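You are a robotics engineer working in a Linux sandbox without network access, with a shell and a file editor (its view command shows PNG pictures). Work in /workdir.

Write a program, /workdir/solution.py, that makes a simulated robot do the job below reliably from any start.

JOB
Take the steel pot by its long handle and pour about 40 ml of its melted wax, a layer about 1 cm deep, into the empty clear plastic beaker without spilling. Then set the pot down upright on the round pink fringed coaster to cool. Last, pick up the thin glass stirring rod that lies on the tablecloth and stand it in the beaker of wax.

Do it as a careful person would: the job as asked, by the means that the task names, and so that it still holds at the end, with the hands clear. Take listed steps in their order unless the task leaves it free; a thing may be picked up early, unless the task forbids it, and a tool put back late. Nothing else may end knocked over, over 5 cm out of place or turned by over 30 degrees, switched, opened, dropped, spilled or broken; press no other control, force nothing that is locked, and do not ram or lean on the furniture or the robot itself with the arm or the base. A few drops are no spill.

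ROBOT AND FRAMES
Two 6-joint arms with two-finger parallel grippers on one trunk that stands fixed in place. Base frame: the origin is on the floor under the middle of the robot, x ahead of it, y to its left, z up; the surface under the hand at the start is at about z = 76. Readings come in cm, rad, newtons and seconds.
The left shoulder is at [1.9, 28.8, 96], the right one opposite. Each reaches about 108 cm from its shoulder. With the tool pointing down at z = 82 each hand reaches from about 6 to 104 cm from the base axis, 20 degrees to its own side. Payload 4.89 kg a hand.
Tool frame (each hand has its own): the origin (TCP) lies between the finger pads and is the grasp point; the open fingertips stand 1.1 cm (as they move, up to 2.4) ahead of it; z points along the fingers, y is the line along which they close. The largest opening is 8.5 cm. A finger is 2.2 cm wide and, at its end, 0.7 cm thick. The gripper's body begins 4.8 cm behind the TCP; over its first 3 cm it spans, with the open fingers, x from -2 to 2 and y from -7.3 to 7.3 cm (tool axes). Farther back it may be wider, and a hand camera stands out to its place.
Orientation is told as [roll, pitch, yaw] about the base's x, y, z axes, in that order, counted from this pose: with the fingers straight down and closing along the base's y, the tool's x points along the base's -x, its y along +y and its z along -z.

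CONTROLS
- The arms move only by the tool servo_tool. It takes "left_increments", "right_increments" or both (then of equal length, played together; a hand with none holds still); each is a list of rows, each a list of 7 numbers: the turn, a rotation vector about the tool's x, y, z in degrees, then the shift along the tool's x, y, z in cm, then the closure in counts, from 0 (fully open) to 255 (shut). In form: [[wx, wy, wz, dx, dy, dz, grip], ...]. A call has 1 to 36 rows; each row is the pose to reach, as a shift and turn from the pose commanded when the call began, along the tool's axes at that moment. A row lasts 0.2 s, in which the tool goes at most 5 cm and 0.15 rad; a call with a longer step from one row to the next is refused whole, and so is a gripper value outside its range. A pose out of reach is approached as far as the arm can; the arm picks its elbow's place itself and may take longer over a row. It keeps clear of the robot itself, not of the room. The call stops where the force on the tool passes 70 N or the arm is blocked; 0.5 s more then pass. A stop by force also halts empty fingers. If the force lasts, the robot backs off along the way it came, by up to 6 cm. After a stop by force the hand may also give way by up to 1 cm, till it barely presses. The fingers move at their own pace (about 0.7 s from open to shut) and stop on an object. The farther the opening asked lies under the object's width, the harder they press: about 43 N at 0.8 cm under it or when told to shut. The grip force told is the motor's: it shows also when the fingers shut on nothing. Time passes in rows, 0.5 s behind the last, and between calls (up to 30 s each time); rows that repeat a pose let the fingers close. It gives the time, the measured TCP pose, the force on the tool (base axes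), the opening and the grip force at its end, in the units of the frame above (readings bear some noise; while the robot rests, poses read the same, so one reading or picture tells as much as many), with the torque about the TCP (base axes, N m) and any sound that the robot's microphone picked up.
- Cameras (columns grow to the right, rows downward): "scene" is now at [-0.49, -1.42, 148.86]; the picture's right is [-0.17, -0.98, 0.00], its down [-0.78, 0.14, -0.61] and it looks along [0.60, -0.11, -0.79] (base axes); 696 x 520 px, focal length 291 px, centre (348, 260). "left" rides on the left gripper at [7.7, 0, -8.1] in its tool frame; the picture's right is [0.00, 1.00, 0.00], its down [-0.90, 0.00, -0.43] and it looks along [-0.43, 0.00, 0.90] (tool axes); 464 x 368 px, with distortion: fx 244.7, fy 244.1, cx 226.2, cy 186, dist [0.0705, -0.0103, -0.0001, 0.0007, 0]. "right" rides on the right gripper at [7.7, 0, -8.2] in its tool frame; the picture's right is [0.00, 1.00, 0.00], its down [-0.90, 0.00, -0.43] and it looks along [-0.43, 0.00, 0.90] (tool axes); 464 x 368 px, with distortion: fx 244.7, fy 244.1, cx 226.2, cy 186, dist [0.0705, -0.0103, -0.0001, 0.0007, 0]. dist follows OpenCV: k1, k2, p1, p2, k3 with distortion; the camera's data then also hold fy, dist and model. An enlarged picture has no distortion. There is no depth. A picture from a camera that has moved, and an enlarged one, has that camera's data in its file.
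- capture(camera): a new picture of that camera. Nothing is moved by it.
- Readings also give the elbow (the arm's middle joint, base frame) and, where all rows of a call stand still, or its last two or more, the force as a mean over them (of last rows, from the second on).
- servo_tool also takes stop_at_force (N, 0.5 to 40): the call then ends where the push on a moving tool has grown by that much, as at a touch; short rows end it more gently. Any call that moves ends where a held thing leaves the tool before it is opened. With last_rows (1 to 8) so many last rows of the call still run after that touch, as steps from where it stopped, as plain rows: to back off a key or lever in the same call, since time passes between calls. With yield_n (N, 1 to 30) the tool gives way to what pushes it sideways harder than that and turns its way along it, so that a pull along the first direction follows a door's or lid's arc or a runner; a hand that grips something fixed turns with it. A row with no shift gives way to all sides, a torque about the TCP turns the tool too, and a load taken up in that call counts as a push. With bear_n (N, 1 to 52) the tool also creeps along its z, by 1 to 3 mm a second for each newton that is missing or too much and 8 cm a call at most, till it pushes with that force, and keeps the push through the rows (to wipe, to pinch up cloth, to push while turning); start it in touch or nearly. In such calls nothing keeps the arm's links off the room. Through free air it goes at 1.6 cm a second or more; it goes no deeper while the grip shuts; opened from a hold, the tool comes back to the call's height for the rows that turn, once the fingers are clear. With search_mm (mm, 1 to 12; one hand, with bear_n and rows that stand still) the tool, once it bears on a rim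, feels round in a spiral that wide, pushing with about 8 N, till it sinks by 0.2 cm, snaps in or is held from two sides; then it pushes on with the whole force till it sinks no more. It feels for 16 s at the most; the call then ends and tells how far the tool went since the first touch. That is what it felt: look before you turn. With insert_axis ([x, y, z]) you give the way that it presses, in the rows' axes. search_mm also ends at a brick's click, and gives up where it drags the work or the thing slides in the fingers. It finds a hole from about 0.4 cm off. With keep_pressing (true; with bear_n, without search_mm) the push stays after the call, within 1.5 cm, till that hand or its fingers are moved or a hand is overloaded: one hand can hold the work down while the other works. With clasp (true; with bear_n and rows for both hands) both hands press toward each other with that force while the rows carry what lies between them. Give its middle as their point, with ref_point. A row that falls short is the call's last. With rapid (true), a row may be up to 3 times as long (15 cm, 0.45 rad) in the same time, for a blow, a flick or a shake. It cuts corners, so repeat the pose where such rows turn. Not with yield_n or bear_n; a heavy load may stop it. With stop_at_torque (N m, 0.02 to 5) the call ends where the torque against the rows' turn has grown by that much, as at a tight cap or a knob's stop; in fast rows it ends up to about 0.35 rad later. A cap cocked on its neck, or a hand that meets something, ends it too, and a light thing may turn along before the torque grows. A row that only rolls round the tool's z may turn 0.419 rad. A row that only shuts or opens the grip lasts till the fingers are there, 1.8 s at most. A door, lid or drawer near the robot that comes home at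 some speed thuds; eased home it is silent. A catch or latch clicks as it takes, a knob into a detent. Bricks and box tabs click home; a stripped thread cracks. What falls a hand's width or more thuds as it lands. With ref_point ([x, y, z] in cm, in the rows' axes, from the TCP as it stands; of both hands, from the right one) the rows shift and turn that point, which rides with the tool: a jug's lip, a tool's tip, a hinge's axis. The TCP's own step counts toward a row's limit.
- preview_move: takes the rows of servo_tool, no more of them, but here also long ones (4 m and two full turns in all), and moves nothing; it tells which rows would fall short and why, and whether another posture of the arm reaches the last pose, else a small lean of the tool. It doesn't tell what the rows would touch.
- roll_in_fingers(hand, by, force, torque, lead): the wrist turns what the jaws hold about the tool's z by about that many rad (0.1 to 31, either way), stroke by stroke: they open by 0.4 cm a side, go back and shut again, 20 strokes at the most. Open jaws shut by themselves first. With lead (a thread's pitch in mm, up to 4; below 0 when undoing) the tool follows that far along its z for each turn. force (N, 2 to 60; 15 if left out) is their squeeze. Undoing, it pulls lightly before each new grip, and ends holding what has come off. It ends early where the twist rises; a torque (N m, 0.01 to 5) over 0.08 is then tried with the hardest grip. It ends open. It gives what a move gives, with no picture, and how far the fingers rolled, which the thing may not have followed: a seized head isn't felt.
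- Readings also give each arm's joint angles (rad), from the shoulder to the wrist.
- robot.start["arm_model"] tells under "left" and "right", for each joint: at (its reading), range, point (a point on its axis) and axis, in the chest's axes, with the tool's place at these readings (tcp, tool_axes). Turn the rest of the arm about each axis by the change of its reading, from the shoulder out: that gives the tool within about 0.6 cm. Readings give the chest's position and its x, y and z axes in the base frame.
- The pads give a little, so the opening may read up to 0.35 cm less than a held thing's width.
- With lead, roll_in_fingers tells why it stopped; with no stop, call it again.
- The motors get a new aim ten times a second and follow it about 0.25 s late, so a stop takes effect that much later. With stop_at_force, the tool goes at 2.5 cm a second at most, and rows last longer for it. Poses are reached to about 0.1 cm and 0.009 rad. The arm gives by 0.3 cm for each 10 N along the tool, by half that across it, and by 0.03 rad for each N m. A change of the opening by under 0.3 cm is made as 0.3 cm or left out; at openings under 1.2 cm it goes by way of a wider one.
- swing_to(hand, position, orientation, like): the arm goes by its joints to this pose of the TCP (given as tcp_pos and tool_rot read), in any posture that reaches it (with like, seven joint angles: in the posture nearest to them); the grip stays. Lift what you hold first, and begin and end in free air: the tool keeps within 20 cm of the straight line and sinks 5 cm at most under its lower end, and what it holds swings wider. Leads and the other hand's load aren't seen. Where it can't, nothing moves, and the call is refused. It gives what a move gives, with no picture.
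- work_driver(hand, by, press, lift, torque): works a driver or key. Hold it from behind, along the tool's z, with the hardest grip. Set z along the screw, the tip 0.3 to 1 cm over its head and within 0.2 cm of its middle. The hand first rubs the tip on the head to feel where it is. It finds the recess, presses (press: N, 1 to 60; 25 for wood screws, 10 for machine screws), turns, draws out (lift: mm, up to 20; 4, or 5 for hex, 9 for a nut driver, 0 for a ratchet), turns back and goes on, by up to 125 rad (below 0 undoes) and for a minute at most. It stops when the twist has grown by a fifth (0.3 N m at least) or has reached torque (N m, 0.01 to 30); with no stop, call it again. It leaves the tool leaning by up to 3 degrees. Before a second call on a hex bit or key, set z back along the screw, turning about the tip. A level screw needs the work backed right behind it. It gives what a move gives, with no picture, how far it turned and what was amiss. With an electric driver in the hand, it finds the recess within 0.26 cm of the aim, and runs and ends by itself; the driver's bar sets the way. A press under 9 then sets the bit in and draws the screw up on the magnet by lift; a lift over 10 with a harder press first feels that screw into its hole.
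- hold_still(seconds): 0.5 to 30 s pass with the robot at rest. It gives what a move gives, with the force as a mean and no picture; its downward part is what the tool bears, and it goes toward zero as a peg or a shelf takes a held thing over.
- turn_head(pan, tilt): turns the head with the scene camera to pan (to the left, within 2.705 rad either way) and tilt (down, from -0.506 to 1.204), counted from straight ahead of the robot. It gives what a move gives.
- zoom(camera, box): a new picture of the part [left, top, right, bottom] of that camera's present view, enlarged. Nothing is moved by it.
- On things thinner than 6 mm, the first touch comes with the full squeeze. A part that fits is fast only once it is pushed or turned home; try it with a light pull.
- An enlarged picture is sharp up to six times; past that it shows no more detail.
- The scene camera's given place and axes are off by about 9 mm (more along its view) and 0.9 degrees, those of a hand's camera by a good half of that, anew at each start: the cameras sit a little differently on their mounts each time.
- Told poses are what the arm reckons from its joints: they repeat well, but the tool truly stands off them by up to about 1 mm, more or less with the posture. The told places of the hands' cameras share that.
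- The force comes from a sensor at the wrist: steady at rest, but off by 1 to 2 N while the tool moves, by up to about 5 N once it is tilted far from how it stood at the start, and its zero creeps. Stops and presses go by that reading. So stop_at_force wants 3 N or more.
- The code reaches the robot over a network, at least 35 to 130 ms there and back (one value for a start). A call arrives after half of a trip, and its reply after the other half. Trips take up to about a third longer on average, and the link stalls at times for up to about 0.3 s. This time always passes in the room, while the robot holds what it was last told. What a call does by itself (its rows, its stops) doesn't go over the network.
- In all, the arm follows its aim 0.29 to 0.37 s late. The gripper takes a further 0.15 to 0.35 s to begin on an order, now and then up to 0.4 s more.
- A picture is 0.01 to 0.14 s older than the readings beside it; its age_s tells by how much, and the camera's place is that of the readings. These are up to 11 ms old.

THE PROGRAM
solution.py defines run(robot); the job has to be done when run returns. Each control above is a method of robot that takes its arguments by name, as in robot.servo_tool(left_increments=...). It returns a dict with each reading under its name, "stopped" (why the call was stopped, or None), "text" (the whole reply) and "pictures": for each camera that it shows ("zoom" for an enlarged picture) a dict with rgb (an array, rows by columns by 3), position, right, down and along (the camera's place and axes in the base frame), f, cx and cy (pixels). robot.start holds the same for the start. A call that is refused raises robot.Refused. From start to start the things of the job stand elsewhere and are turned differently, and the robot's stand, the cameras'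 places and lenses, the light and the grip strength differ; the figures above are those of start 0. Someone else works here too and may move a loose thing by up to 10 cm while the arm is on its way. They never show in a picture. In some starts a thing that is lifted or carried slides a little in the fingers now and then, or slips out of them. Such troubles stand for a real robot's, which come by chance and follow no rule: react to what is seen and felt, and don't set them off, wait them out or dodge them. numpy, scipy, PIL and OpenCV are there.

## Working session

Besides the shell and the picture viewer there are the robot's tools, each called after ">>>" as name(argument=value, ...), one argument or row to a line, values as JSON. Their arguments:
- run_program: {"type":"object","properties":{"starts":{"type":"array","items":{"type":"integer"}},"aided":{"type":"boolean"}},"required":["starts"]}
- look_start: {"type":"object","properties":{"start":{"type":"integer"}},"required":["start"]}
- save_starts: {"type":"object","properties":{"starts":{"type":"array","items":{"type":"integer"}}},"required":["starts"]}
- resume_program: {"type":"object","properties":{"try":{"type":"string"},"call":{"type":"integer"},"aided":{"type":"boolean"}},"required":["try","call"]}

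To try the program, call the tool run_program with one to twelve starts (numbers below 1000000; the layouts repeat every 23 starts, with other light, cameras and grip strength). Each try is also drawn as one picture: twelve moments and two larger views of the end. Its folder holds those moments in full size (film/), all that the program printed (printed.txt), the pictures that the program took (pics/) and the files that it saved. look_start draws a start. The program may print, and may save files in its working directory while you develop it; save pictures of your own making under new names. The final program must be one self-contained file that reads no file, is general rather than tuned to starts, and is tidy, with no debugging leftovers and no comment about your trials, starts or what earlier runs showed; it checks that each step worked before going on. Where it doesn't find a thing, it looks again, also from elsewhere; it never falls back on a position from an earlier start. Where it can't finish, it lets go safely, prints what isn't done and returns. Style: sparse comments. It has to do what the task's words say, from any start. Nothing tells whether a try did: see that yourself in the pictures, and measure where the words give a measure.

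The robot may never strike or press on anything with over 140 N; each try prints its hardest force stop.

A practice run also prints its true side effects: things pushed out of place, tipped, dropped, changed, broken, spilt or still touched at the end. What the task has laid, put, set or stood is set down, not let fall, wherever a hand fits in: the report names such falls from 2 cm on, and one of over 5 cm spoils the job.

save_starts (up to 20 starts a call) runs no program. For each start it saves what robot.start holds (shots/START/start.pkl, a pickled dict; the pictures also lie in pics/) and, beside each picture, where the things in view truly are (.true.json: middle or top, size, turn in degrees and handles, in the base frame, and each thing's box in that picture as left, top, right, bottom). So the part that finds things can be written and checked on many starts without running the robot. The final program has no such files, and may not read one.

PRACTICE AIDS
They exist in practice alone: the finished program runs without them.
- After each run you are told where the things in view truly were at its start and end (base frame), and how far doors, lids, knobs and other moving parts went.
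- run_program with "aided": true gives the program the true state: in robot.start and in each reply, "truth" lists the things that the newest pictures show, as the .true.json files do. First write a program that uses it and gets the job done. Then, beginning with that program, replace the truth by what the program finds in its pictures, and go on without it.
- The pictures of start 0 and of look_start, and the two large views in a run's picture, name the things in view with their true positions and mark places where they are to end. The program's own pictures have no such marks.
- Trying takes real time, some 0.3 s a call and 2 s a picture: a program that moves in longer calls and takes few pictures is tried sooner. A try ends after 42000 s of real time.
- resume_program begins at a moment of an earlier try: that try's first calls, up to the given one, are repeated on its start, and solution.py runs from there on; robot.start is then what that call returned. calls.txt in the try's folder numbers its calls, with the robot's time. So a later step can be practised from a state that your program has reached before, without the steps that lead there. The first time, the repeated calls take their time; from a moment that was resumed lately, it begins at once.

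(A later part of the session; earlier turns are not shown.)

```bash
cd /workdir && cat src/3_rig.py && sed -n 1,330p src/4_job.py
```

```text
# ---------------------------------------------------------------- the robot

class Rig:
    """The robot's controls, in poses and views."""

    def __init__(self, robot):
        self.robot, self.state = robot, robot.start
        self.grip = {"left": OPEN, "right": OPEN}
        self.fix = {camera: np.zeros(6) for camera in ("left", "right", "scene")}
        self.wide = {camera: self.view(robot.start, camera) for camera in self.fix}
        self.mount = {hand: inv(self.tool(hand)) @ self.wide[hand].told for hand in self.grip}

    def tool(self, hand):
        axes = Rotation.from_euler("xyz", self.state[hand + "_tool_rot"]).as_matrix()
        return frame(self.state[hand + "_tcp_pos"], axes) @ DOWN

    def width(self, hand):
        return self.state[hand + "_grip_width"]

    def view(self, reply, camera):
        hidden = [place(self.tool(hand), block) for hand in self.grip for block in hand_blocks(self.width(hand))]
        pictures = reply["pictures"]
        return View(pictures["zoom" if "zoom" in pictures else camera], camera, self.fix[camera], hidden)

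    def look(self, camera):
        return self.view(self.robot.capture(camera=camera), camera)

    def zoom(self, camera, point, radius):
        """An enlarged picture that takes in a ball about the point."""
        wide = self.wide[camera]
        if camera != "scene":
            wide.told = self.tool(camera) @ self.mount[camera]
        wide.correct(self.fix[camera])
        pixels = wide.project(point + radius * np.r_[np.eye(3), -np.eye(3)])
        half = np.clip((np.ptp(pixels, axis=0) / wide.size).max(), 1 / 6, 1) * wide.size / 2
        middle = np.clip((pixels.min(0) + pixels.max(0)) / 2, half, wide.size - half)
        box = [int(round(v)) for v in np.r_[middle - half, middle + half]]
        return self.view(self.robot.zoom(camera=camera, box=box), camera)

    def rows(self, hand, poses, base=None):
        back = inv(self.tool(hand) if base is None else base)
        return [np.r_[rotation_of(step), step[:3, 3], self.grip[hand]].tolist() for step in back @ np.array(poses)]

    def follow(self, hand, poses, base=None, **options):
        """Goes through the poses, one a row. Returns whether it came to the last."""
        for i in range(0, len(poses), 36):
            rows = self.rows(hand, poses[i:i + 36], poses[i - 1] if i else base)
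            self.state = self.robot.servo_tool(**{hand + "_increments": rows}, **options)
            if self.state["stopped"]:
                return False
        miss = inv(poses[-1]) @ self.tool(hand)
        return norm(miss[:3, 3]) < 1.0 and norm(rotation_of(miss)) < 3

    def try_move(self, hand, pose, step=4.0, **options):
        return self.follow(hand, line(self.tool(hand), pose, step), **options)

    def move(self, hand, pose, step=4.0):
        for _ in range(2):
            if self.try_move(hand, pose, step):
                return
            if self.state["stopped"] and "left the tool" not in self.state["stopped"]:
                break
        raise Unfinished(f"the {hand} arm did not get where it had to go ({self.state['stopped']})")

    def travel(self, hand, pose, height, exact=True):
        """Moves by way of a safe height."""
        now = self.tool(hand)
        if norm(now - pose) < 0.5:
            return
        stops = [at_height(now, height)] if now[2, 3] < height - 1 else []
        stops += [at_height(pose, height)] if pose[2, 3] < height - 1 else []
        for stop in stops + [pose]:
            if exact:
                self.move(hand, stop)
            else:
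                self.try_move(hand, stop)

    def reaches(self, hand, poses):
        reply = self.robot.preview_move(**{hand + "_increments": self.rows(hand, poses)})
        return "fall short" not in reply["text"]

    def set_grip(self, hand, counts):
        self.grip[hand] = counts
        self.state = self.robot.servo_tool(**{hand + "_increments": [[0, 0, 0, 0, 0, 0, counts]]})

    def grip_along(self, hand, pose, width):
        """Opens or shuts the fingers little by little on the way to the pose."""
        now, start = self.tool(hand), self.grip[hand]
        self.grip[hand] = closure(width)
        way, spin = pose[:3, 3] - now[:3, 3], rotation_of(inv(now) @ pose)
        shares = np.linspace(0.1, 1, 10)
        rows = self.rows(hand, [frame(share * way) @ now @ offset(np.r_[share * spin, 0, 0, 0]) for share in shares])
        for row, share in zip(rows, shares):
            row[6] = round(start + share * (self.grip[hand] - start))
        self.state = self.robot.servo_tool(**{hand + "_increments": rows + rows[-1:] * 3})

    def pinch(self, hand, least, most):
        """Shuts the fingers in one go. Returns whether they hold something of this width firmly."""
        self.set_grip(hand, SHUT)
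        if self.state[hand + "_grasp_force"] < 12:
            self.set_grip(hand, closure(1.7))
            self.set_grip(hand, SHUT)
        return least < self.width(hand) < most

    def turn_head(self, pan, tilt):
        self.state = self.robot.turn_head(pan=pan, tilt=tilt)
        self.wide["scene"] = self.look("scene")

    def rest(self, seconds):
        self.state = self.robot.hold_still(seconds=seconds)

    def aimed(self, hand, target, distance, yaw, slant):
        """The tool pose whose camera looks at the target, `slant` from straight down."""
        tool = turn(Z, yaw) @ turn(Y, np.degrees(np.arccos(self.mount[hand][2, 2])) - slant) @ DOWN
        return frame(target - place(tool @ self.mount[hand], distance * Z)) @ tool

    def wrist_over(self):
        """Whether the right wrist is in the posture that suits a level tool."""
        return self.state["right_joint angles"][5] < 0

    def turn_wrist(self, pose, over):
        """Swings the right arm to the pose if its wrist has to change posture."""
        like = np.array(self.state["right_joint angles"])
        if self.wrist_over() != over:
            like[4:] = np.array([like[1] + like[3], 0, 0]) + np.radians([-90, -90, -90] if over else [0, 90, 0])
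            angles = Rotation.from_matrix((pose @ DOWN)[:3, :3]).as_euler("xyz")
            self.state = self.robot.swing_to(hand="right", position=pose[:3, 3].tolist(), orientation=angles.tolist(),
                                             like=like.tolist())


# ---------------------------------------------------------------- the job

PARKED = {"left": shift(48, 42, 115) @ DOWN, "right": shift(48, -52, 112) @ DOWN}
FINDERS = {"pot": (find_pot, 0.48), "beaker": (find_beaker, 0.42), "coaster": (find_coaster, 0.045),
           "rod": (find_lying_rod, 0.4)}
HAND_AXIS = np.linspace(2 * Z, -30 * Z, 17)
FINGER_CORNERS = np.array([(x, 0, FINGERTIP) for x in (-1.1, 1.1)])
HANDLE_OPENING = 4.5
FIRST_TILT = 24
OVERHANG = 5.5
DEEP_GRASP = shift(5.0, 0, -0.2) @ turn(Z, 180) @ DOWN


def handle_grasp(angle):
    """One finger above the handle and one below; gripped by its edges, the flat handle would roll over."""
    towards_tail = 0.08 * max(0, 45 - angle)
    return POT_HANDLE @ shift(-towards_tail, 0, 0) @ turn(Z, angle) @ LEVEL @ shift(0, 0, 0.1)


def handle_poses(pot, held, lean):
    """The tool holding a standing pot, and around its handle with open fingers.

    Near the table a level hand doesn't fit, so the hand leans and the pot rocks onto the far edge of its foot.
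    """
    upright = pot @ inv(held)
    edge = frame(pot[:3, 3]) @ turn(Z, heading(upright[:3, 2])) @ shift(POT_FOOT, 0, 0)
    holding = edge @ turn(Y, lean) @ inv(edge) @ upright
    return holding, frame(upright[:3, 3] + min(lean / 10, 1.0) * Z, holding[:3, :3])


def drawn_back(tool, by):
    return frame(-by * unit(tool[:3, 2] * [1, 1, 0])) @ tool


def off_handle(tool, pot, sideways):
    """The tool drawn back, or moved square to the handle, till the fingertips are clear of it."""
    overlap = max(place(inv(pot) @ tool, FINGER_CORNERS)[:, 1].max() + 2.2, 0)
    way = pot[:3, 1] if sideways else unit(tool[:3, 2] * [1, 1, 0])
    return frame(-way * min(overlap / max(way @ pot[:3, 1], 0.1), 10)) @ tool


def way_to_edge(rod, pot, beaker, edge):
    """A fingertip grasp on the rod and its way to the table's edge, beside the pot.

    Returns the hand's room at the grasp, the least room on the way, the grasp and the way's corners.
    """
    pot_parts = place(pot, np.r_[POT_BOWL, POT_WIRES, POT_HOOK])
    obstacles = np.r_[pot_parts, place(beaker, circle(BEAKER_OUTER, BEAKER_HEIGHT, 16))]
    flank = np.linspace([0, 2.1, 2.4], [0, 6.5, -5.5], 7)
    hand = np.concatenate([flank * [1, side, 1] + x * X for side in (1, -1) for x in (-2, 0, 2)]
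                          + [circle(2.4, -6.5, 6) + 8 * X])
    depth, aside, _ = place(inv(edge), rod[:3, 3])
    aside = max(min(aside, place(inv(edge), pot_parts)[:, 1].min() - 11), -13)
    corners = [rod] + [edge @ shift(x, aside, ROD_RADIUS) for x in (depth, ROD_LENGTH / 2 - OVERHANG)]
    way = [pose for start, end in zip(corners, corners[1:]) for pose in line(start, end, 3)]

    def room(poses, points):
        return cdist(np.concatenate([place(pose, points) for pose in poses]), obstacles).min()

    def grasp_at(reach, lean):
        return shift(reach, 0, -ROD_RADIUS) @ turn(Y, lean) @ DOWN @ shift(1.1 * np.sign(lean), 0, -FINGERTIP)

    options = []
    for reach, lean in [(0, 0)] + [(side * r, side * a) for side in (1, -1) for r, a in ((4, 0), (7, 0), (7, 12), (7, 24))]:
        grasp = grasp_at(reach, lean)
        at_grasp = room([raised(rod, up) for up in (0, 1.5, 3)], place(grasp, hand))
        on_way = min(room(way, place(grasp, hand)), room(way, ROD_AXIS) + 1)
        merit = min(at_grasp, 2.5) + 0.3 * min(on_way, 2.5) - abs(lean) / 40 - abs(reach) / 20
        options.append((merit, at_grasp, on_way, grasp))
    return *max(options, key=lambda option: option[0])[1:], corners[1:]


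class Job:
    def __init__(self, robot):
        self.rig, self.table = Rig(robot), 76.0
        self.at = {}
        self.carried = self.held = self.home = self.plate = self.edge = None
        self.floor = []
        self.empty, self.depth, self.last_tilt = None, 0.0, 0

    def point(self, name):
        return self.at[name][:3, 3]

    # ------------------------------------------------------------ looking

    def survey(self):
        return [self.rig.zoom("scene", np.array([x, y, self.table]), radius)
                for x, y, radius in ((47, -25, 20), (47, 10, 20), (80, -18, 24), (80, 18, 24))]

    def get_ready(self):
        """Lines up the three cameras on the tablecloth's pattern, then finds the things."""
        rig = self.rig
        views = [rig.wide["left"], rig.wide["right"]]
        for hand in ("right", "left"):
            rig.move(hand, PARKED[hand])
        rig.turn_head(-0.05, 0.85)
        scene = self.survey()
        aims = {"right": ((40, 15, 30), (25, -25, 0), (30, 70, 45)), "left": ((40, -30, 35), (26, -70, 15))}
        for spot in ([58, -14, self.table], [62, -22, self.table]):
            for hand in aims:
                for aim in aims[hand]:
                    rig.move(hand, rig.aimed(hand, np.array(spot), *aim))
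                    views.append(rig.look(hand))
                rig.move(hand, PARKED[hand])
            result = calibrate(views + scene, (30, 88, -46, 16), self.table)
            if result:
                break
        else:
            raise Unfinished("the cameras could not be lined up")
        rig.fix, self.table = result
        self.find_table(scene)
        for name in FINDERS:
            if not self.find(name, scene, WORK_AREA):
                self.search(name)
        self.plate = self.point("pot")

    def find_table(self, scene):
        rig = self.rig
        for spot in ([40, -27, self.table], [34, -24, self.table]):
            rig.move("right", rig.aimed("right", np.array(spot), 34, 150, 35))
            view = rig.look("right")
            rig.move("right", PARKED["right"])
            self.edge, contrast = find_front_edge(view, spot)
            if contrast > 0.3:
                self.floor = floor_strips(scene + [view], self.edge)
                return
        raise Unfinished("the table's edge was not found")

    def past_pot(self, views):
        return [view.without([place(self.at["pot"], part) for part in (POT_BOWL, POT_WIRES)]) for view in views]

    def best_match(self, name, views, box):
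        return FINDERS[name][0](views if name == "pot" else self.past_pot(views), box, self.table, self.floor)

    def accept(self, name, pose, score):
        if score > FINDERS[name][1]:
            self.at[name] = pose
        return score > FINDERS[name][1]

    def find(self, name, views, box):
        """Looks for the thing in the box, and notes its pose if it is there."""
        return self.accept(name, *self.best_match(name, views, box))

    def search(self, name):
        """Looks over the whole table, part by part, with the head's and the left hand's camera."""
        for swing in (0, 20):
            matches = []
            for x, y in ((82, 17), (80, -22), (46, 6), (46, -28)):
                spot = np.array([x, y, self.table])
                self.watch(np.maximum(spot, [0, -12, 0]), distance=54, swing=swing)
                views = [self.rig.zoom(camera, spot, 26) for camera in ("scene", "left")]
                matches.append(self.best_match(name, views, box_around(spot, 20)))
            if self.accept(name, *max(matches, key=lambda match: match[1])):
                return
        raise Unfinished(f"the {name} was not found")

    def watch(self, point, distance=42, slant=40, swing=0):
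        """Points the left hand's camera at the point, from the left."""
        rig = self.rig
        pose = rig.aimed("left", point, distance, heading(point - [40, 75, 0]) + swing, slant)
        rig.travel("left", pose, self.table + 26, exact=False)

    def watch_beaker(self):
        self.watch(self.point("beaker") + 8 * Z, distance=28, slant=70, swing=10)

    def near(self, name, camera):
        middle = self.point(name) + (3 * Z if name in ("pot", "beaker") else 0)
        views = [self.rig.zoom(one, middle, 17) for one in ("scene", camera)]
        if name == "rod" and self.accept(name, *fit_lying_rod(self.past_pot(views), self.at["rod"])):
            return True
        return self.find(name, views, box_around(middle, 11.5))

    def shifted(self, name, camera="left", may_be_hidden=False):
        """Finds the thing anew and tells how far it has moved since it was last seen."""
        marks = {"pot": POT_WIRES, "rod": ROD_AXIS[[0, -1]]}.get(name, np.zeros((1, 3)))
        before = place(self.at[name], marks)
        if not self.near(name, camera) and not may_be_hidden:
            self.make_room()
            if not self.near(name, camera):
                self.search(name)
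            return np.inf
        now = place(self.at[name], marks)
        return min(norm((order - before)[:, :2], axis=1).max() for order in (now, now[::-1]))

    # ------------------------------------------------------------ carrying

    def check_grip(self):
        if self.rig.width("right") < 0.2:
            name, self.carried = self.carried, None
            raise Slipped(f"the {name} slipped out of the fingers")

    def carry(self, poses, step=None, **options):
        """Moves the carried thing to a pose, or through a list of them."""
        rig = self.rig
        tools = np.array(poses) @ inv(self.held)
        arrived = rig.try_move("right", tools, step, **options) if step else rig.follow("right", tools, **options)
        self.at[self.carried] = rig.tool("right") @ self.held
        self.check_grip()
        if not arrived and not options and norm(rig.tool("right")[:3, 3] - tools.reshape(-1, 4, 4)[-1, :3, 3]) > 1:
            raise Unfinished(f"the right arm did not get where it had to go ({rig.state['stopped']})")
        return arrived

    def track(self, slack=0.0):
        """Measures how the carried thing sits in the fingers. Returns whether it was seen there."""
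        rig, name = self.rig, self.carried
        tool = rig.tool("right")
        guess = self.at[name] = tool @ self.held
        middle, radius = (place(guess, np.array([-4, 0, 4])), 14) if name == "pot" else (guess[:3, 3], 10)
        views = [rig.zoom(camera, middle, radius) for camera in ("scene", "left")]
        pose, score = (fit_held_pot if name == "pot" else fit_held_rod)(views, tool, self.held)
        if score > 0.36 and norm(place(pose, POT_LIP) - place(guess, POT_LIP)) > slack:
            self.at[name], self.held = pose, inv(tool) @ pose
        return score > 0.36

    def carrying_height(self):
        return self.table + SLICE_HEIGHT + BEAKER_HEIGHT + 3

    def make_room(self):
        """Takes the right hand up and out of the cameras' way."""
        rig = self.rig
        if self.carried is None and rig.wrist_over():
            self.leave_handle()
        tool = rig.tool("right")
        tool = at_height(tool, max(tool[2, 3], self.table + 24))
        rig.move("right", tool, 2)
        rig.try_move("right", shift(0, -6, 0) @ tool, 2)
        if self.carried:
            self.at[self.carried] = rig.tool("right") @ self.held

    def stand_back(self):
        """Brings the empty right hand to its own side, pointing down."""
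        rig, height = self.rig, self.table + 32
        if rig.wrist_over():
            self.leave_handle()
            rig.try_move("right", at_height(rig.tool("right"), height - 6), 3)
            rig.try_move("right", frame([56, -18, height], rig.tool("right")[:3, :3]))
            rig.turn_wrist(frame([52, -34, height]) @ DOWN, over=False)
        rig.travel("right", PARKED["right"], height - 6)

    # ------------------------------------------------------------ the pot

    def lean_at(self, pot):
        return 10 if pot[2, 3] < self.table + 3 else 0

    def leave_handle(self):
        """Opens the fingers and takes them off the handle, if they are around it."""
        rig, pot = self.rig, self.at["pot"]
        rig.grip["right"] = closure(HANDLE_OPENING)
        if norm((rig.tool("right") - pot @ POT_HANDLE)[:3, 3]) < 7:
            back, aside = (off_handle(rig.tool("right"), pot, sideways) for sideways in (False, True))
            rig.move("right", back if rig.reaches("right", [back]) else aside, 1.2)

    def reach_for_handle(self):
        """Brings the open fingers around the handle. Returns the grasp, or None if the pot is no longer there."""
        rig = self.rig
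        self.watch(place(self.at["pot"], np.array([-7, 0, 6])))
        self.shifted("pot")
        angle = max((58, 46, 35, 25), key=lambda angle: min(
            10.5, gap(place(self.at["pot"] @ handle_grasp(angle), HAND_AXIS), self.point("beaker"))))
        held, lean = inv(handle_grasp(angle)), self.lean_at(self.at["pot"])
        before = drawn_back(handle_poses(self.at["pot"], held, lean)[1], 8)
        rig.grip["right"] = closure(HANDLE_OPENING)
        rig.turn_wrist(at_height(drawn_back(before, 8), self.table + 27), over=True)
        rig.travel("right", before, self.table + 20, exact=False)
        if self.shifted("pot") < 1.0:
            around = handle_poses(self.at["pot"], held, lean)[1]
            rig.try_move("right", drawn_back(around, 5.5), 1.5, stop_at_force=8)
            if rig.try_move("right", around, 1.0, stop_at_force=6) and self.shifted("pot") < 0.6:
                return held
        return None

    def take_pot(self):
        rig = self.rig
        for _ in range(5):
            held = self.reach_for_handle()
            if held is not None:
                home = self.at["pot"]
                holding, around = handle_poses(home, held, self.lean_at(home))
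                rig.grip_along("right", holding, 1.7)
                if rig.pinch("right", 0.25, 0.65):
                    self.carried, self.held, self.home = "pot", held, home
                    self.carry(raised(holding @ held, 2), 0.6)
                    if self.track():
                        self.carry(at_height(home, self.carrying_height()), 1.2)
                        return
                    self.carry(holding @ held, 0.6, stop_at_force=6)
                    self.carried, self.at["pot"] = None, home
                rig.grip_along("right", around, HANDLE_OPENING)
            self.make_room()
        raise Unfinished("the pot's handle could not be gripped")

    def handle_is_secure(self):
        """Whether the handle has room left to slide between the pads."""
        along, across, _ = place(inv(self.held @ POT_HANDLE), 0.5 * Z)
        return -0.35 < across < 1.8 and -4 < along < 2.5

    def release_pot(self, pot, lean):
        rig = self.rig
        holding, around = handle_poses(pot, self.held, lean)
        self.carry(raised(holding @ self.held, 0.8), 0.8)
        self.carry(raised(holding @ self.held, -0.1), 0.25, stop_at_force=5)
        rig.grip_along("right", around, HANDLE_OPENING)
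        self.carried, self.at["pot"] = None, pot
        self.make_room()

    def put_pot_back(self):
        upright = frame(self.point("pot")) @ turn(Z, heading(self.at["pot"][:3, 0]))
        self.carry(at_height(upright, max(upright[2, 3], self.carrying_height())), 1.2)
        self.watch(place(self.home, np.array([-7, 0, 6])))
        self.carry(at_height(self.home, self.carrying_height()), 1.5)
        self.track()
        self.release_pot(self.home, self.lean_at(self.home))

    # ------------------------------------------------------------ pouring

    def pouring(self, tilt):
        """The pot's pose at this tilt, its lip over the beaker and as low as it clears the rim."""
        beaker, facing = self.point("beaker"), turn(Z, -10)
        pose = facing @ turn(X, -tilt)
        pose = frame(beaker + place(facing, -0.6 * Y) - place(pose, POT_LIP)) @ pose
        bowl = place(pose, POT_BOWL)
        aside = np.maximum(norm((bowl - beaker)[:, :2], axis=1) - BEAKER_OUTER, 0)
        lowest = np.where(aside < 1.4, beaker[2] + BEAKER_HEIGHT + np.sqrt(np.maximum(1.4 ** 2 - aside ** 2, 0)),
                          self.table + 6)
        return raised(pose, (lowest - bowl[:, 2]).max())

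    def tilt_pot(self, start, end, step):
        tilts = np.linspace(start, end, max(3, int(np.ceil(abs(end - start) / step))) + 1)[1:]
        self.carry(line(self.at["pot"], self.pouring(start), 0.6) + [self.pouring(tilt) for tilt in tilts])
```

```bash
cd /workdir && sed -n 330,640p src/4_job.py
```

```text
    def bring_pot_to_beaker(self):
        """Returns whether the pot is ready to be tilted."""
        self.watch(place(self.at["pot"], np.array([-7, 0, 6])), distance=46)
        self.carry(at_height(self.pouring(0), self.carrying_height()), 1.5)
        self.watch(self.point("beaker") + 6 * Z)
        if not (self.track() and self.handle_is_secure()):
            self.put_pot_back()
            return False
        if self.shifted("beaker") > 2:
            return False
        self.watch_beaker()
        return self.shifted("beaker") < 2

    def read_depth(self):
        """Returns whether the beaker is still in its place."""
        view = self.rig.zoom("left", self.point("beaker") + 4 * Z, 6)
        if outline_match([view], BEAKER_OUTLINE, self.at["beaker"], 0.08)[0] < 0.25:
            return False
        walls = yellow_on_walls(view, self.point("beaker"))
        if self.empty is None:
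            self.empty = walls
        self.depth = wax_depth(walls - self.empty)
        return True

    def pour(self):
        """Tilts a little at a time and reads the level after each step."""
        self.carry(self.pouring(0), 0.8)
        tilt, goal = 0, FIRST_TILT
        while goal < 90:
            self.tilt_pot(tilt, goal, 2)
            tilt = goal
            steady = self.track(slack=0.4) and self.handle_is_secure()
            if not (self.read_depth() and steady) or self.depth > WAX_DEPTH - 0.2:
                break
            step = 2.0 if self.depth == 0 else np.clip(3.5 * (WAX_DEPTH - self.depth), 0.5, 1.5)
            goal = max(tilt + step, min(tilt + 8, self.last_tilt - 3))
        self.last_tilt = max(self.last_tilt, tilt)
        self.tilt_pot(tilt, tilt - 12, 3)
        self.rig.rest(2)
        self.read_depth()
        self.tilt_pot(tilt - 12, 0, 3)
        self.carry(at_height(self.at["pot"], self.carrying_height()), 1.2)

    def pour_wax(self):
        if not self.carried:
            self.take_pot()
        if self.bring_pot_to_beaker():
            self.pour()
        if self.depth > WAX_DEPTH + 0.45:
            print(f"The wax is {self.depth:.1f} cm deep, more than was asked.")
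        return self.depth > WAX_DEPTH - 0.22

    # ------------------------------------------------------------ the coaster

    def on_coaster(self, yaw):
        """The pot's place: it rocks back a little when let go, and it leaves room for a rod close by."""
        way, distance = self.away_from_rod(self.point("coaster"))
        return frame(self.point("coaster") + 0.7 * way * (distance < 13)) @ turn(Z, yaw) @ shift(0.5, 0, 0)

    def can_stand(self, yaw, lean):
        pot = self.on_coaster(yaw)
        holding, around = handle_poses(pot, self.held, lean)
        clear = off_handle(around, pot, sideways=True)
        return self.rig.reaches("right", [at_height(holding, self.table + 19), holding, around, clear,
                                          at_height(clear, self.table + 24)])

    def standing_place(self):
        """A heading of the pot and a lean of the hand that the arm reaches, clear of the other things."""
        def merit(yaw):
            pot = self.on_coaster(yaw)
            parts = np.r_[place(pot, np.r_[POT_WIRES, POT_HOOK]), place(pot @ inv(self.held), HAND_AXIS)]
            room = min(gap(parts, self.point("beaker")) - BEAKER_OUTER, gap(parts, self.plate) - 7, 5)
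            plan = way_to_edge(self.rod_along(self.edge[:3, 0]), pot, self.at["beaker"], self.edge)
            at_rod, on_way = np.minimum(plan[:2], 2.5)
            return 3 * room + 3 * at_rod + on_way - abs(yaw + 10) / 15

        merits = {yaw: merit(yaw) for yaw in range(-70, 101, 10)}
        options = [(yaw, lean) for yaw in merits for lean in (10, 16, 22)]
        for yaw, lean in sorted(options, key=lambda option: option[1] / 3 - merits[option[0]]):
            if self.can_stand(yaw, lean):
                return yaw, lean
        raise Unfinished("the coaster is out of reach")

    def watch_coaster(self):
        self.watch(self.point("coaster") + 4 * Z, distance=46, slant=54)

    def pot_on_coaster(self):
        """The pot hides a coaster that it stands on, so one that is seen has been moved away."""
        self.watch_coaster()
        self.shifted("pot")
        self.near("coaster", "left")
        return gap(self.point("pot"), self.point("coaster")) < 2.0 and self.point("pot")[2] < self.table + 1.2

    def set_pot_on_coaster(self):
        if not self.carried:
            self.take_pot()
        self.carry(at_height(self.at["pot"], self.carrying_height()), 1.5)
        self.watch_coaster()
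        self.shifted("coaster")
        yaw, lean = self.standing_place()
        for height, low in ((self.carrying_height() - self.table, False), (4, True)):
            holding = handle_poses(self.on_coaster(yaw), self.held, lean)[0]
            self.carry(raised(holding @ self.held, height), 1.5)
            self.track()
            if self.shifted("coaster", may_be_hidden=low) > 1.5 or not self.can_stand(yaw, lean):
                return False
        self.release_pot(self.on_coaster(yaw), lean)
        self.stand_back()
        return self.pot_on_coaster()

    # ------------------------------------------------------------ the rod

    def away_from_rod(self, point):
        """The level direction from the rod to the point, and their distance."""
        ways = (point - place(self.at["rod"], ROD_AXIS)) * [1, 1, 0]
        way = ways[norm(ways, axis=1).argmin()]
        return unit(way), norm(way)

    def rod_along(self, direction):
        """The lying rod's pose, with its x this way."""
        return max((self.at["rod"], self.at["rod"] @ turn(Z, 180)), key=lambda rod: rod[:3, 0] @ direction)

    def look_at_rod(self):
        rig = self.rig
        rig.grip["right"] = OPEN
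        for _ in range(3):
            rig.travel("right", frame(self.point("rod") + [6, 0, 20]) @ turn(Z, 20) @ DOWN, self.table + 20)
            if self.shifted("rod", "right") < 3:
                return

    def let_go_of_rod(self):
        rod = self.at["rod"]
        self.carried = None
        self.at["rod"] = frame([*rod[:2, 3], self.table + ROD_RADIUS]) @ turn(Z, heading(rod[:3, 0]))
        self.rig.set_grip("right", closure(2.6))
        self.rig.move("right", self.rig.tool("right") @ shift(0, 0, -8), 1.5)

    def lay_rod_down(self, rod):
        self.carry(raised(rod, 0.6), 1, stop_at_force=5)
        self.carry(raised(rod, 0.05), 0.1, stop_at_force=3)
        self.let_go_of_rod()

    def draw_rod_to_edge(self):
        """Lying flat, the rod can only be nipped with the fingertips; over the edge, the pads get around it."""
        rig = self.rig
        rod = self.rod_along(self.edge[:3, 0])
        at_grasp, on_way, grasp, way = way_to_edge(rod, self.at["pot"], self.at["beaker"], self.edge)
        rig.grip["right"] = closure(2.2)
        for height in (14, 6):
            rig.move("right", raised(rod @ grasp, height), 3)
            if self.shifted("rod", "right") > 1.5:
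                return
            rod = self.rod_along(rod[:3, 0])
        rig.move("right", raised(rod @ grasp, 3), 1.5)
        if rig.try_move("right", raised(rod @ grasp, 0.6), 1.0, stop_at_force=6):
            rig.try_move("right", raised(rod @ grasp, -0.7), 0.1, stop_at_force=3)
            if rig.pinch("right", 0.2, 0.8):
                self.carried, self.held, self.home = "rod", inv(rig.tool("right")) @ rod, way[-1]
                lift = 1.5 if on_way > min(at_grasp - 0.3, 1.2) else 9
                for corner in [rod] + way:
                    self.carry(raised(corner, lift), 1.2)
                self.lay_rod_down(way[-1])
                return
        self.let_go_of_rod()

    def rod_overhangs(self):
        """Whether the fingers can go down around the rod's end, clear of the table and the pot."""
        tool = self.rod_along(-self.edge[:3, 0]) @ DEEP_GRASP
        fingers = np.array([(x, y, 0) for x in (-1.1, 1.1) for y in (-3, 3)])
        pot = place(self.at["pot"], np.r_[POT_BOWL, POT_WIRES])
        return place(inv(self.edge) @ tool, fingers)[:, 0].max() < -0.4 and gap(pot, tool[:3, 3]) > 8

    def grip_rod_end(self):
        rig = self.rig
        rod = self.rod_along(-self.edge[:3, 0])
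        rig.move("right", raised(frame(rod[:3, 3] + 3 * self.edge[:3, 0], (rod @ DEEP_GRASP)[:3, :3]), 14), 3)
        if self.shifted("rod", "right") > 1.5 or not self.rod_overhangs():
            return
        rod = self.rod_along(-self.edge[:3, 0])
        rig.grip["right"] = closure(3.6)
        rig.move("right", raised(rod @ DEEP_GRASP, 5), 3)
        rig.move("right", raised(rod @ DEEP_GRASP, 3), 1)
        if rig.try_move("right", rod @ DEEP_GRASP, 0.25, stop_at_force=4) and rig.pinch("right", 0.2, 0.8):
            self.carried, self.held, self.home = "rod", inv(rig.tool("right")) @ rod, rod
            self.carry(raised(rod, 3.6), 1)
            self.carry(raised(rod, 4) @ shift(-8, 0, 0), 2)
        else:
            self.let_go_of_rod()

    def take_rod(self):
        for _ in range(8):
            self.look_at_rod()
            if self.rod_overhangs():
                self.grip_rod_end()
            else:
                self.draw_rod_to_edge()
            if self.carried:
                return
        raise Unfinished("the rod could not be gripped")

    def put_rod_back(self):
        if self.point("rod")[2] > self.table + 6:
            self.carry(at_height(self.at["rod"], max(self.point("rod")[2], self.table + 22)), 2)
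            self.carry(raised(self.home, 14), 3)
        self.carry(raised(self.home, 4), 2)
        self.lay_rod_down(self.home)

    def leaning(self, across, lean, height):
        """The rod's pose with its tip this far across the beaker and above its floor."""
        return self.at["beaker"] @ turn(Z, 40) @ shift(across, 0, BEAKER_FLOOR + ROD_RADIUS + height) \
            @ turn(Y, lean - 90) @ shift(ROD_LENGTH / 2, 0, 0)

    def bring_rod_to_beaker(self):
        """Returns whether the rod's tip hangs over the beaker's middle."""
        above = BEAKER_HEIGHT + 3.5
        self.carry(raised(self.at["rod"], 9), 2)
        self.carry(frame(self.point("beaker") + [-18, -14, 14]) @ turn(Z, 90), 3)
        self.carry(frame([-10, -8, 0]) @ self.leaning(0, 22, above), 3)
        for _ in range(5):
            self.carry(self.leaning(0, 22, above), 2)
            before = self.held
            seen = self.track()
            if self.shifted("beaker") > 2:
                self.watch_beaker()
            elif seen and norm((before - self.held)[:3, 3]) < 0.5:
                self.carry(self.leaning(0, 22, above), 1)
                return True
        return False

    def lower_rod(self):
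        self.carry(self.leaning(-0.6, 22, 6), 1.2, stop_at_force=5)
        self.track()
        self.carry(self.leaning(-1.5, 24, 3), 0.8, stop_at_force=4)
        self.carry(self.leaning(-2.1, 27, 0.2), 0.15, stop_at_force=3)
        self.let_go_of_rod()

    def rod_in_beaker(self):
        self.watch_beaker()
        self.shifted("beaker")
        views = [self.rig.zoom(camera, self.point("beaker") + 7 * Z, 10) for camera in ("scene", "left")]
        return find_standing_rod(views, self.at["beaker"])[1] > 0.35

    def stand_rod(self):
        self.watch_beaker()
        self.shifted("beaker")
        try:
            self.take_rod()
            if self.bring_rod_to_beaker():
                self.lower_rod()
            else:
                self.put_rod_back()
        except Slipped as slip:
            print(f"Trouble: {slip}.")
            self.let_go_of_rod()
        if gap(self.point("rod"), self.point("beaker")) > 15:
            return False
        self.stand_back()
        if self.rod_in_beaker():
            return True
        self.search("rod")
        return False

    # ------------------------------------------------------------ the whole

    def achieve(self, step):
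        """Repeats the step till it finds its work done."""
        for _ in range(7):
            try:
                if step():
                    return
            except Slipped as slip:
                print(f"Trouble: {slip}.")
                self.make_room()
        raise Unfinished("it failed time and again")

    def finish(self):
        """Sets down what is still carried and takes the hands away."""
        if self.carried:
            self.put_pot_back() if self.carried == "pot" else self.put_rod_back()
        self.rig.travel("left", PARKED["left"], self.table + 26, exact=False)
        self.stand_back()


def run(robot):
    job = Job(robot)
    steps = [("pour the wax", job.pour_wax), ("set the pot on the coaster", job.set_pot_on_coaster),
             ("stand the rod in the beaker", job.stand_rod),
             ("see that the pot is still on the coaster", lambda: job.pot_on_coaster() or job.set_pot_on_coaster())]
    try:
        job.get_ready()
        while steps:
            job.achieve(steps[0][1])
            steps.pop(0)
    except (Unfinished, robot.Refused) as trouble:
        print(f"Not done: {', '.join(name for name, _ in steps)}. Stopped because {trouble}.")
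    try:
        job.finish()
    except (Unfinished, robot.Refused) as trouble:
        print(f"The hands are not put away: {trouble}.")
```

```bash
cd /workdir && cat dev/wrap.py dev/mk.sh dev/brief.sh dev/h.py dev/kin.py; nproc; ls runs
```

```text
# ======== dev wrapper
import pickle, time, traceback
SKIP_POUR=@SKIP@; OVERRIDE=@OVER@
LOG=[]; FINDS=[]; TAG=['start']; TRUTH={}; JOB=[None]; WAS=set()
NAMES={'pot':'melting pot','beaker':'plastic beaker','coaster':'fringed coaster','rod':'glass stirring rod'}
DEV=[None]; SHOWN=[]
def P(*a):
    DEV[0]=DEV[0] or open('dev.txt','w'); t=f"[{JOB[0].rig.state['time_s']:.0f}]" if JOB[0] else ''
    print(t,*a,file=DEV[0],flush=True)
    if any(k in str(a) for k in ('MOVED','BAD')) and len(SHOWN)<5: print(t,*a); SHOWN.append(1)
_view=Rig.view
def view(self, reply, camera):
    v=_view(self,reply,camera)
    pic=reply['pictures']['zoom' if 'zoom' in reply['pictures'] else camera]
    tr={t['name']:t for t in reply.get('truth',[]) if t['name'] in NAMES.values()}
    for n,t in tr.items():
        o=TRUTH.get(n); j=JOB[0]
        if o and norm(np.array(o['centre'])-t['centre'])>0.25 and not(j and (j.carried and NAMES[j.carried]==n or n in WAS)): P('  MOVED',n,o['centre'],'->',t['centre'],o['yaw'],t['yaw'],t['tilt'],'at',TAG[0],'tcp',self.tool('right')[:3,3].round(0))
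    TRUTH.update(tr); WAS.difference_update(tr); WAS.update([NAMES[JOB[0].carried]] if JOB[0] and JOB[0].carried else []); v.index=len(LOG)
    pic=dict(pic); pic['rgb']=cv2.imencode('.png',pic['rgb'])[1]
    LOG.append(dict(tag=TAG[0],camera=camera,pic=pic,hidden=v.hidden,truth=dict(TRUTH),fresh=list(tr),t=self.state['time_s'],tools={h:self.tool(h) for h in ('left','right')},width={h:self.width(h) for h in ('left','right')}))
    return v
Rig.view=view
def true(name):
    t=TRUTH.get(NAMES[name])
    if t is None: return None
    if name=='pot': return frame([*t['centre'][:2],t['foot_top_z'][0]])@turn(Z,t['yaw']+90)@shift(5,0,0)
    if name=='beaker': return frame([*t['centre'][:2],t['foot_top_z'][0]])
    if name=='coaster': return frame([*t['centre'][:2],76.4])
    return frame([*t['centre'][:2],76.25])@turn(Z,t['yaw']+90)
def r1(x,k=1): return np.round(x,k).tolist()
def wrap_finder(name):
    f,least=FINDERS[name]
    def g(views,box,table,floor):
        t0=time.process_time(); pose,score=f(views,box,table,floor); T=true(name); msg=''
        FINDS.append(dict(kind=name,views=[v.index for v in views],hidden=[[h.astype(np.float32) for h in v.hidden] for v in views],box=box,true=T,pose=pose,score=score,tag=TAG[0]))
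        if T is not None:
            e=pose[:3,3]-T[:3,3]; a=heading((inv(T)@pose)[:3,0]); a=(a+90)%180-90 if name=='rod' else a
            bad=norm(e)>(2 if box==WORK_AREA else 1) or abs(a)>5 or score<=least
            hiddenc=TAG[0]=='search' and gap(np.array([box[0]+box[1],box[2]+box[3],0])/2,T[:3,3])>20 and score<=least or name=='coaster' and JOB[0].carried is None and gap(JOB[0].point('pot'),T[:3,3])<3
            msg=f'err {r1(e)} {a:.1f}'+(' (under pot)' if hiddenc else ' BAD' if bad else '')
        P(' find',name,f'{score:.3f}',msg or r1(pose[:3,3]),f'{time.process_time()-t0:.1f}s' if time.process_time()-t0>5 else '')
        if OVERRIDE and T is not None and bad and not hiddenc: return T,1.0
        return pose,score
    FINDERS[name]=(g,least)
for n in list(FINDERS): wrap_finder(n)
def wrap_fit(fn,name):
    f=globals()[fn]
    def g(views,*a):
        guess=a[0]@a[1] if len(a)>1 else a[0]
        pose,score=f(views,*a); j=JOB[0]; t=TRUTH.get(NAMES[name]); msg=''
        FINDS.append(dict(kind=fn,views=[v.index for v in views],args=a,pose=pose,score=score,true=t,tag=TAG[0]))
        c=place(pose,np.array([-5,0,3.25])) if name=='pot' else pose[:3,3]
        if t: msg=f"err {r1(c-t['centre'])} tilt {tilt_of(pose) if name=='pot' else np.degrees(np.arccos(pose[2,0])):.1f}/{t['tilt']}"
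        if fn=='fit_held_pot':
            d=inv(POT_HANDLE)@handle_grasp(58)@inv(j.rig.tool('right'))@pose@POT_HANDLE; msg+=f' slide {r1(rotation_of(d))} {r1(d[:3,3],2)}'
        if fn=='fit_held_rod':
            d=inv(guess@shift(5,0,0))@pose@shift(5,0,0); msg+=f' change {r1(rotation_of(d))} {r1(d[:3,3],2)}'
        P(' ',fn,f'{score:.2f}',msg,'w',j.rig.width('right'))
        return pose,score
    globals()[fn]=g
wrap_fit('fit_held_pot','pot'); wrap_fit('fit_held_rod','rod'); wrap_fit('find_standing_rod','rod')
_rd=Job.read_depth
def read_depth(self):
    n=len(LOG); om=outline_match; got=[]
    def spy(*a):
        r=om(*a); got.append(r[0]); return r
    globals()['outline_match']=spy
    try: ok=_rd(self)
    finally: globals()['outline_match']=om
    FINDS.append(dict(kind='depth',views=[n],beaker=self.at['beaker'],depth=self.depth,tag=TAG[0])); P(f"  depth {self.depth:.2f} at {tilt_of(self.at['pot']):.1f} match {got[0]:.2f}",'' if ok else 'BAD'); return ok
Job.read_depth=read_depth
_fl=fit_lying_rod
def fit_lying_rod(views,g):
    pose,score=_fl(views,g); T=true('rod')
    if T is not None: P('  fit rod',f'{score:.2f}',r1(pose[:3,3]-T[:3,3]),r1((heading((inv(T)@pose)[:3,0])+90)%180-90))
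    FINDS.append(dict(kind='rodfit',views=[v.index for v in views],guess=g,true=T,pose=pose,score=score,tag=TAG[0]))
    return pose,score
_fe=find_front_edge
def find_front_edge(*a):
    r=_fe(*a); P('edge',r1(r[0][:3,3],2),r1(heading(r[0][:3,0])),r1(r[1],2)); LOG.append(dict(tag='edge',edge=r[0])); return r
_cal=calibrate
def calibrate(*a):
    r=_cal(*a); P('cal',r and ({k:r1(v,2) for k,v in r[0].items()},round(r[1],2)))
    if r: LOG.append(dict(tag='fix',fix=r[0],table=r[1]))
    return r
def wrap_method(n):
    f=getattr(Job,n)
    def g(self,*a,**k):
        JOB[0]=self; old=TAG[0]; TAG[0]=n; P(n)
        try:
            r=f(self,*a,**k)
            if r is not None and n!='rod_grasp': P(n,'->',r)
            return r
        finally: TAG[0]=old
    setattr(Job,n,g)
if SKIP_POUR:
    def pour(self):
        self.carry(self.pouring(0), 0.8); self.tilt_pot(0,24,2); self.track(); self.read_depth(); self.tilt_pot(24,0,3)
        self.carry(at_height(self.at["pot"], self.carrying_height()), 1.2); self.depth=1.2
    Job.pour=pour
if SKIP_POUR==2:
    Job.pour_wax=Job.set_pot_on_coaster=Job.pot_on_coaster=lambda self: True
for n in ('get_ready','search','draw_rod_to_edge','grip_rod_end','let_go_of_rod','make_room','stand_back','take_pot','put_pot_back','put_rod_back','bring_pot_to_beaker','pour','pour_wax','standing_place','release_pot','set_pot_on_coaster','pot_on_coaster','take_rod','bring_rod_to_beaker','lower_rod','rod_in_beaker','finish'):
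    if hasattr(Job,n): wrap_method(n)
_carry=Job.carry
def carry(self,*a,**k):
    WAS.add(NAMES[self.carried]); return _carry(self,*a,**k)
Job.carry=carry
_follow=Rig.follow
def follow(self,hand,poses,base=None,**o):
    ok=_follow(self,hand,poses,base,**o)
    if not ok: P('  !',hand,str(self.state['stopped'])[:75],'miss',r1(self.tool(hand)[:3,3]-poses[-1][:3,3],2),r1(norm(rotation_of(inv(poses[-1])@self.tool(hand)))),'at',r1(self.tool(hand)[:3,3],2),'F',self.state[hand+'_wrist_force'])
    return ok
Rig.follow=follow
_sg=Rig.set_grip
def set_grip(self,hand,c):
    _sg(self,hand,c); P('  grip',c,'w',self.width(hand),'gf',self.state[hand+'_grasp_force'],'tcp',r1(self.tool(hand)[:3,3],2),'F',self.state[hand+'_wrist_force'])
Rig.set_grip=set_grip
_run=run
def run(robot):
    t0=time.time()
    try: _run(robot)
    finally:
        print('depth',round(JOB[0].depth,2),'tilt',round(JOB[0].last_tilt,1))
        P('wall',round(time.time()-t0),'cpu',round(time.process_time()),{k:(v['centre'],v['yaw'],v['tilt']) for k,v in TRUTH.items()})
        pickle.dump(LOG,open('log.pkl','wb')); pickle.dump(FINDS,open('finds.pkl','wb'))
#!/bin/bash
# mk.sh skip_pour override
cd /workdir; cat src/1_core.py src/2_see.py src/3_rig.py src/4_job.py > solution.py
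if [ -n "$1" ]; then sed "s/@SKIP@/$1/; s/@OVER@/$2/" dev/wrap.py >> solution.py; fi
python3 -c "import solution"; python3 -m pyflakes solution.py 2>/dev/null | head
#!/bin/bash
sed -E 's/stopped in row//; s/\(right hand\): the force on the tool changed by as much as//; s/fit_held_//; s/np.float64//' "$1" | cut -c1-${2:-140}
import sys,pickle,time,glob
for f in ('src/1_core.py','src/2_see.py'): exec(compile(open('/workdir/'+f).read(),f,'exec'))
sys.path.insert(0,'/workdir/dev'); from mont import mont
np.set_printoptions(precision=2,suppress=True,linewidth=170)
def load(run):
    d=glob.glob(f'/workdir/runs/{run}*')[0]; L=pickle.load(open(d+'/log.pkl','rb'))
    f=[e for e in L if e['tag']=='fix'][-1]; out=[]
    for e in L:
        if 'pic' not in e: continue
        e['pic']['rgb']=cv2.imdecode(e['pic']['rgb'],1) if e['pic']['rgb'].ndim<3 else e['pic']['rgb']; v=View(e['pic'],e['camera'],f['fix'][e['camera']],e['hidden']); v.e=e; v.tag=e['tag']; out.append(v)
    return out,f['table']
def t_pot(v):
    t=v.e['truth']['melting pot']; return frame([*t['centre'][:2],t['foot_top_z'][0]])@turn(Z,t['yaw']+90)@shift(5,0,0)
def t_beaker(v):
    t=v.e['truth']['plastic beaker']; return np.array([*t['centre'][:2],t['foot_top_z'][0]])
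def t_coaster(v): return np.array([*v.e['truth']['fringed coaster']['centre'][:2],76.])
def t_rod(v):
    t=v.e['truth']['glass stirring rod']; return frame([*t['centre'][:2],76.25])@turn(Z,t['yaw']+90)
def draw(v,pts,k=2,col=(0,0,255),im=None):
    if im is None: im=cv2.resize(v.rgb[...,::-1],None,fx=k,fy=k,interpolation=cv2.INTER_CUBIC)
    for p in (v.project(pts)+.5)*k-.5:
        if np.abs(p).max()<5000: cv2.circle(im,(int(round(p[0]*8)),int(round(p[1]*8))),8,col,-1,cv2.LINE_AA,3)
    return im
def edge_pts(v,shape,pose):
    p,t,r=shape; p=place(pose,p); t=t@pose[:3,:3].T
    return p+r*unit(np.cross(p-v.position,t))

def ready(run):
    d=glob.glob(f'/workdir/runs/{run}*')[0]
    L=pickle.load(open(d+'/log.pkl','rb')); f=[e for e in L if e['tag']=='fix'][-1]; V=[]
    for e in L:
        if e['tag']=='fix': break
        e['pic']['rgb']=cv2.imdecode(e['pic']['rgb'],1) if e['pic']['rgb'].ndim<3 else e['pic']['rgb']; v=View(e['pic'],e['camera'],f['fix'][e['camera']],e['hidden']); v.e=e; V.append(v)
    return [v for v in V if v.camera=='scene'][-4:],[v for v in V if v.camera!='scene'],V[-1],f['table']
def topdown(vs,box,z,step=0.15):
    col,seen=from_above(vs,grid(box,z,step))
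    return np.clip(np.exp(col)-20,0,255).astype(np.uint8)[::-1,::-1,::-1].copy()
def finds(run):
    d=glob.glob(f'/workdir/runs/{run}*')[0]; V,table=load(run); L=pickle.load(open(d+'/log.pkl','rb')); it=iter(V)
    byi={i:next(it) for i,e in enumerate(L) if 'pic' in e}
    F=pickle.load(open(d+'/finds.pkl','rb'))
    for f in F: f['vs']=[byi[i] for i in f['views']]
    return F,table
import numpy as np
from scipy.spatial.transform import Rotation as Rot
class Chain:
    def __init__(self, start, hand):
        m = start["arm_model"][hand]
        chest, axes = np.array(start["chest position"]), np.array(start["chest axes"]).T
        self.at, self.range = np.array(m["at"]), np.array(m["range"])
        self.points = chest + np.array(m["point"]) @ axes.T
        self.axes = np.array(m["axis"]) @ axes.T
        self.tcp, self.tool = chest + axes @ m["tcp"], axes @ np.array(m["tool_axes"]).T
    def forward(self, q):
        r, t, pts, axes = np.eye(3), np.zeros(3), [], []
        for p, a, e in zip(self.points, self.axes, Rot.from_rotvec(self.axes * (q - self.at)[:, None]).as_matrix()):
            pts.append(r @ p + t); axes.append(r @ a)
            r, t = r @ e, t + r @ (p - e @ p)
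        return r @ self.tcp + t, r @ self.tool, np.array(pts), np.array(axes)
    def inverse(self, p, r, q):
        q = np.array(q, float)
        for _ in range(80):
            p1, r1, pts, axes = self.forward(q)
            e = np.r_[(p - p1) / 30, Rot.from_matrix(r @ r1.T).as_rotvec()]
            if np.abs(e).max() < 1e-3:
                return q
            j = np.vstack([np.cross(axes, p1 - pts).T / 30, axes.T])
            d = j.T @ np.linalg.solve(j @ j.T + 1e-3 * np.eye(6), e)
            q = np.clip(q + d * min(1, 0.3 / np.abs(d).max()), *self.range.T)
2
003_start0
004_start0
005_start0
006_start0
007_start0
008_start3
009_start1
010_start1
011_start1
012_start0
012_start2
013_start1
013_start11
013_start19
013_start22
013_start3
013_start5
014_start11
015_start11
016_start2
017_start10
017_start11
017_start12
017_start4
017_start6
017_start7
017_start8
017_start9
018_start11
019_start8
020_start9
021_start10
021_start13
021_start14
021_start4
021_start7
021_start9
022_start10
022_start13
022_start14
022_start15
022_start4
022_start9
023_start9
024_start11
024_start12
024_start16
024_start17
024_start19
024_start3
024_start5
024_start6
```

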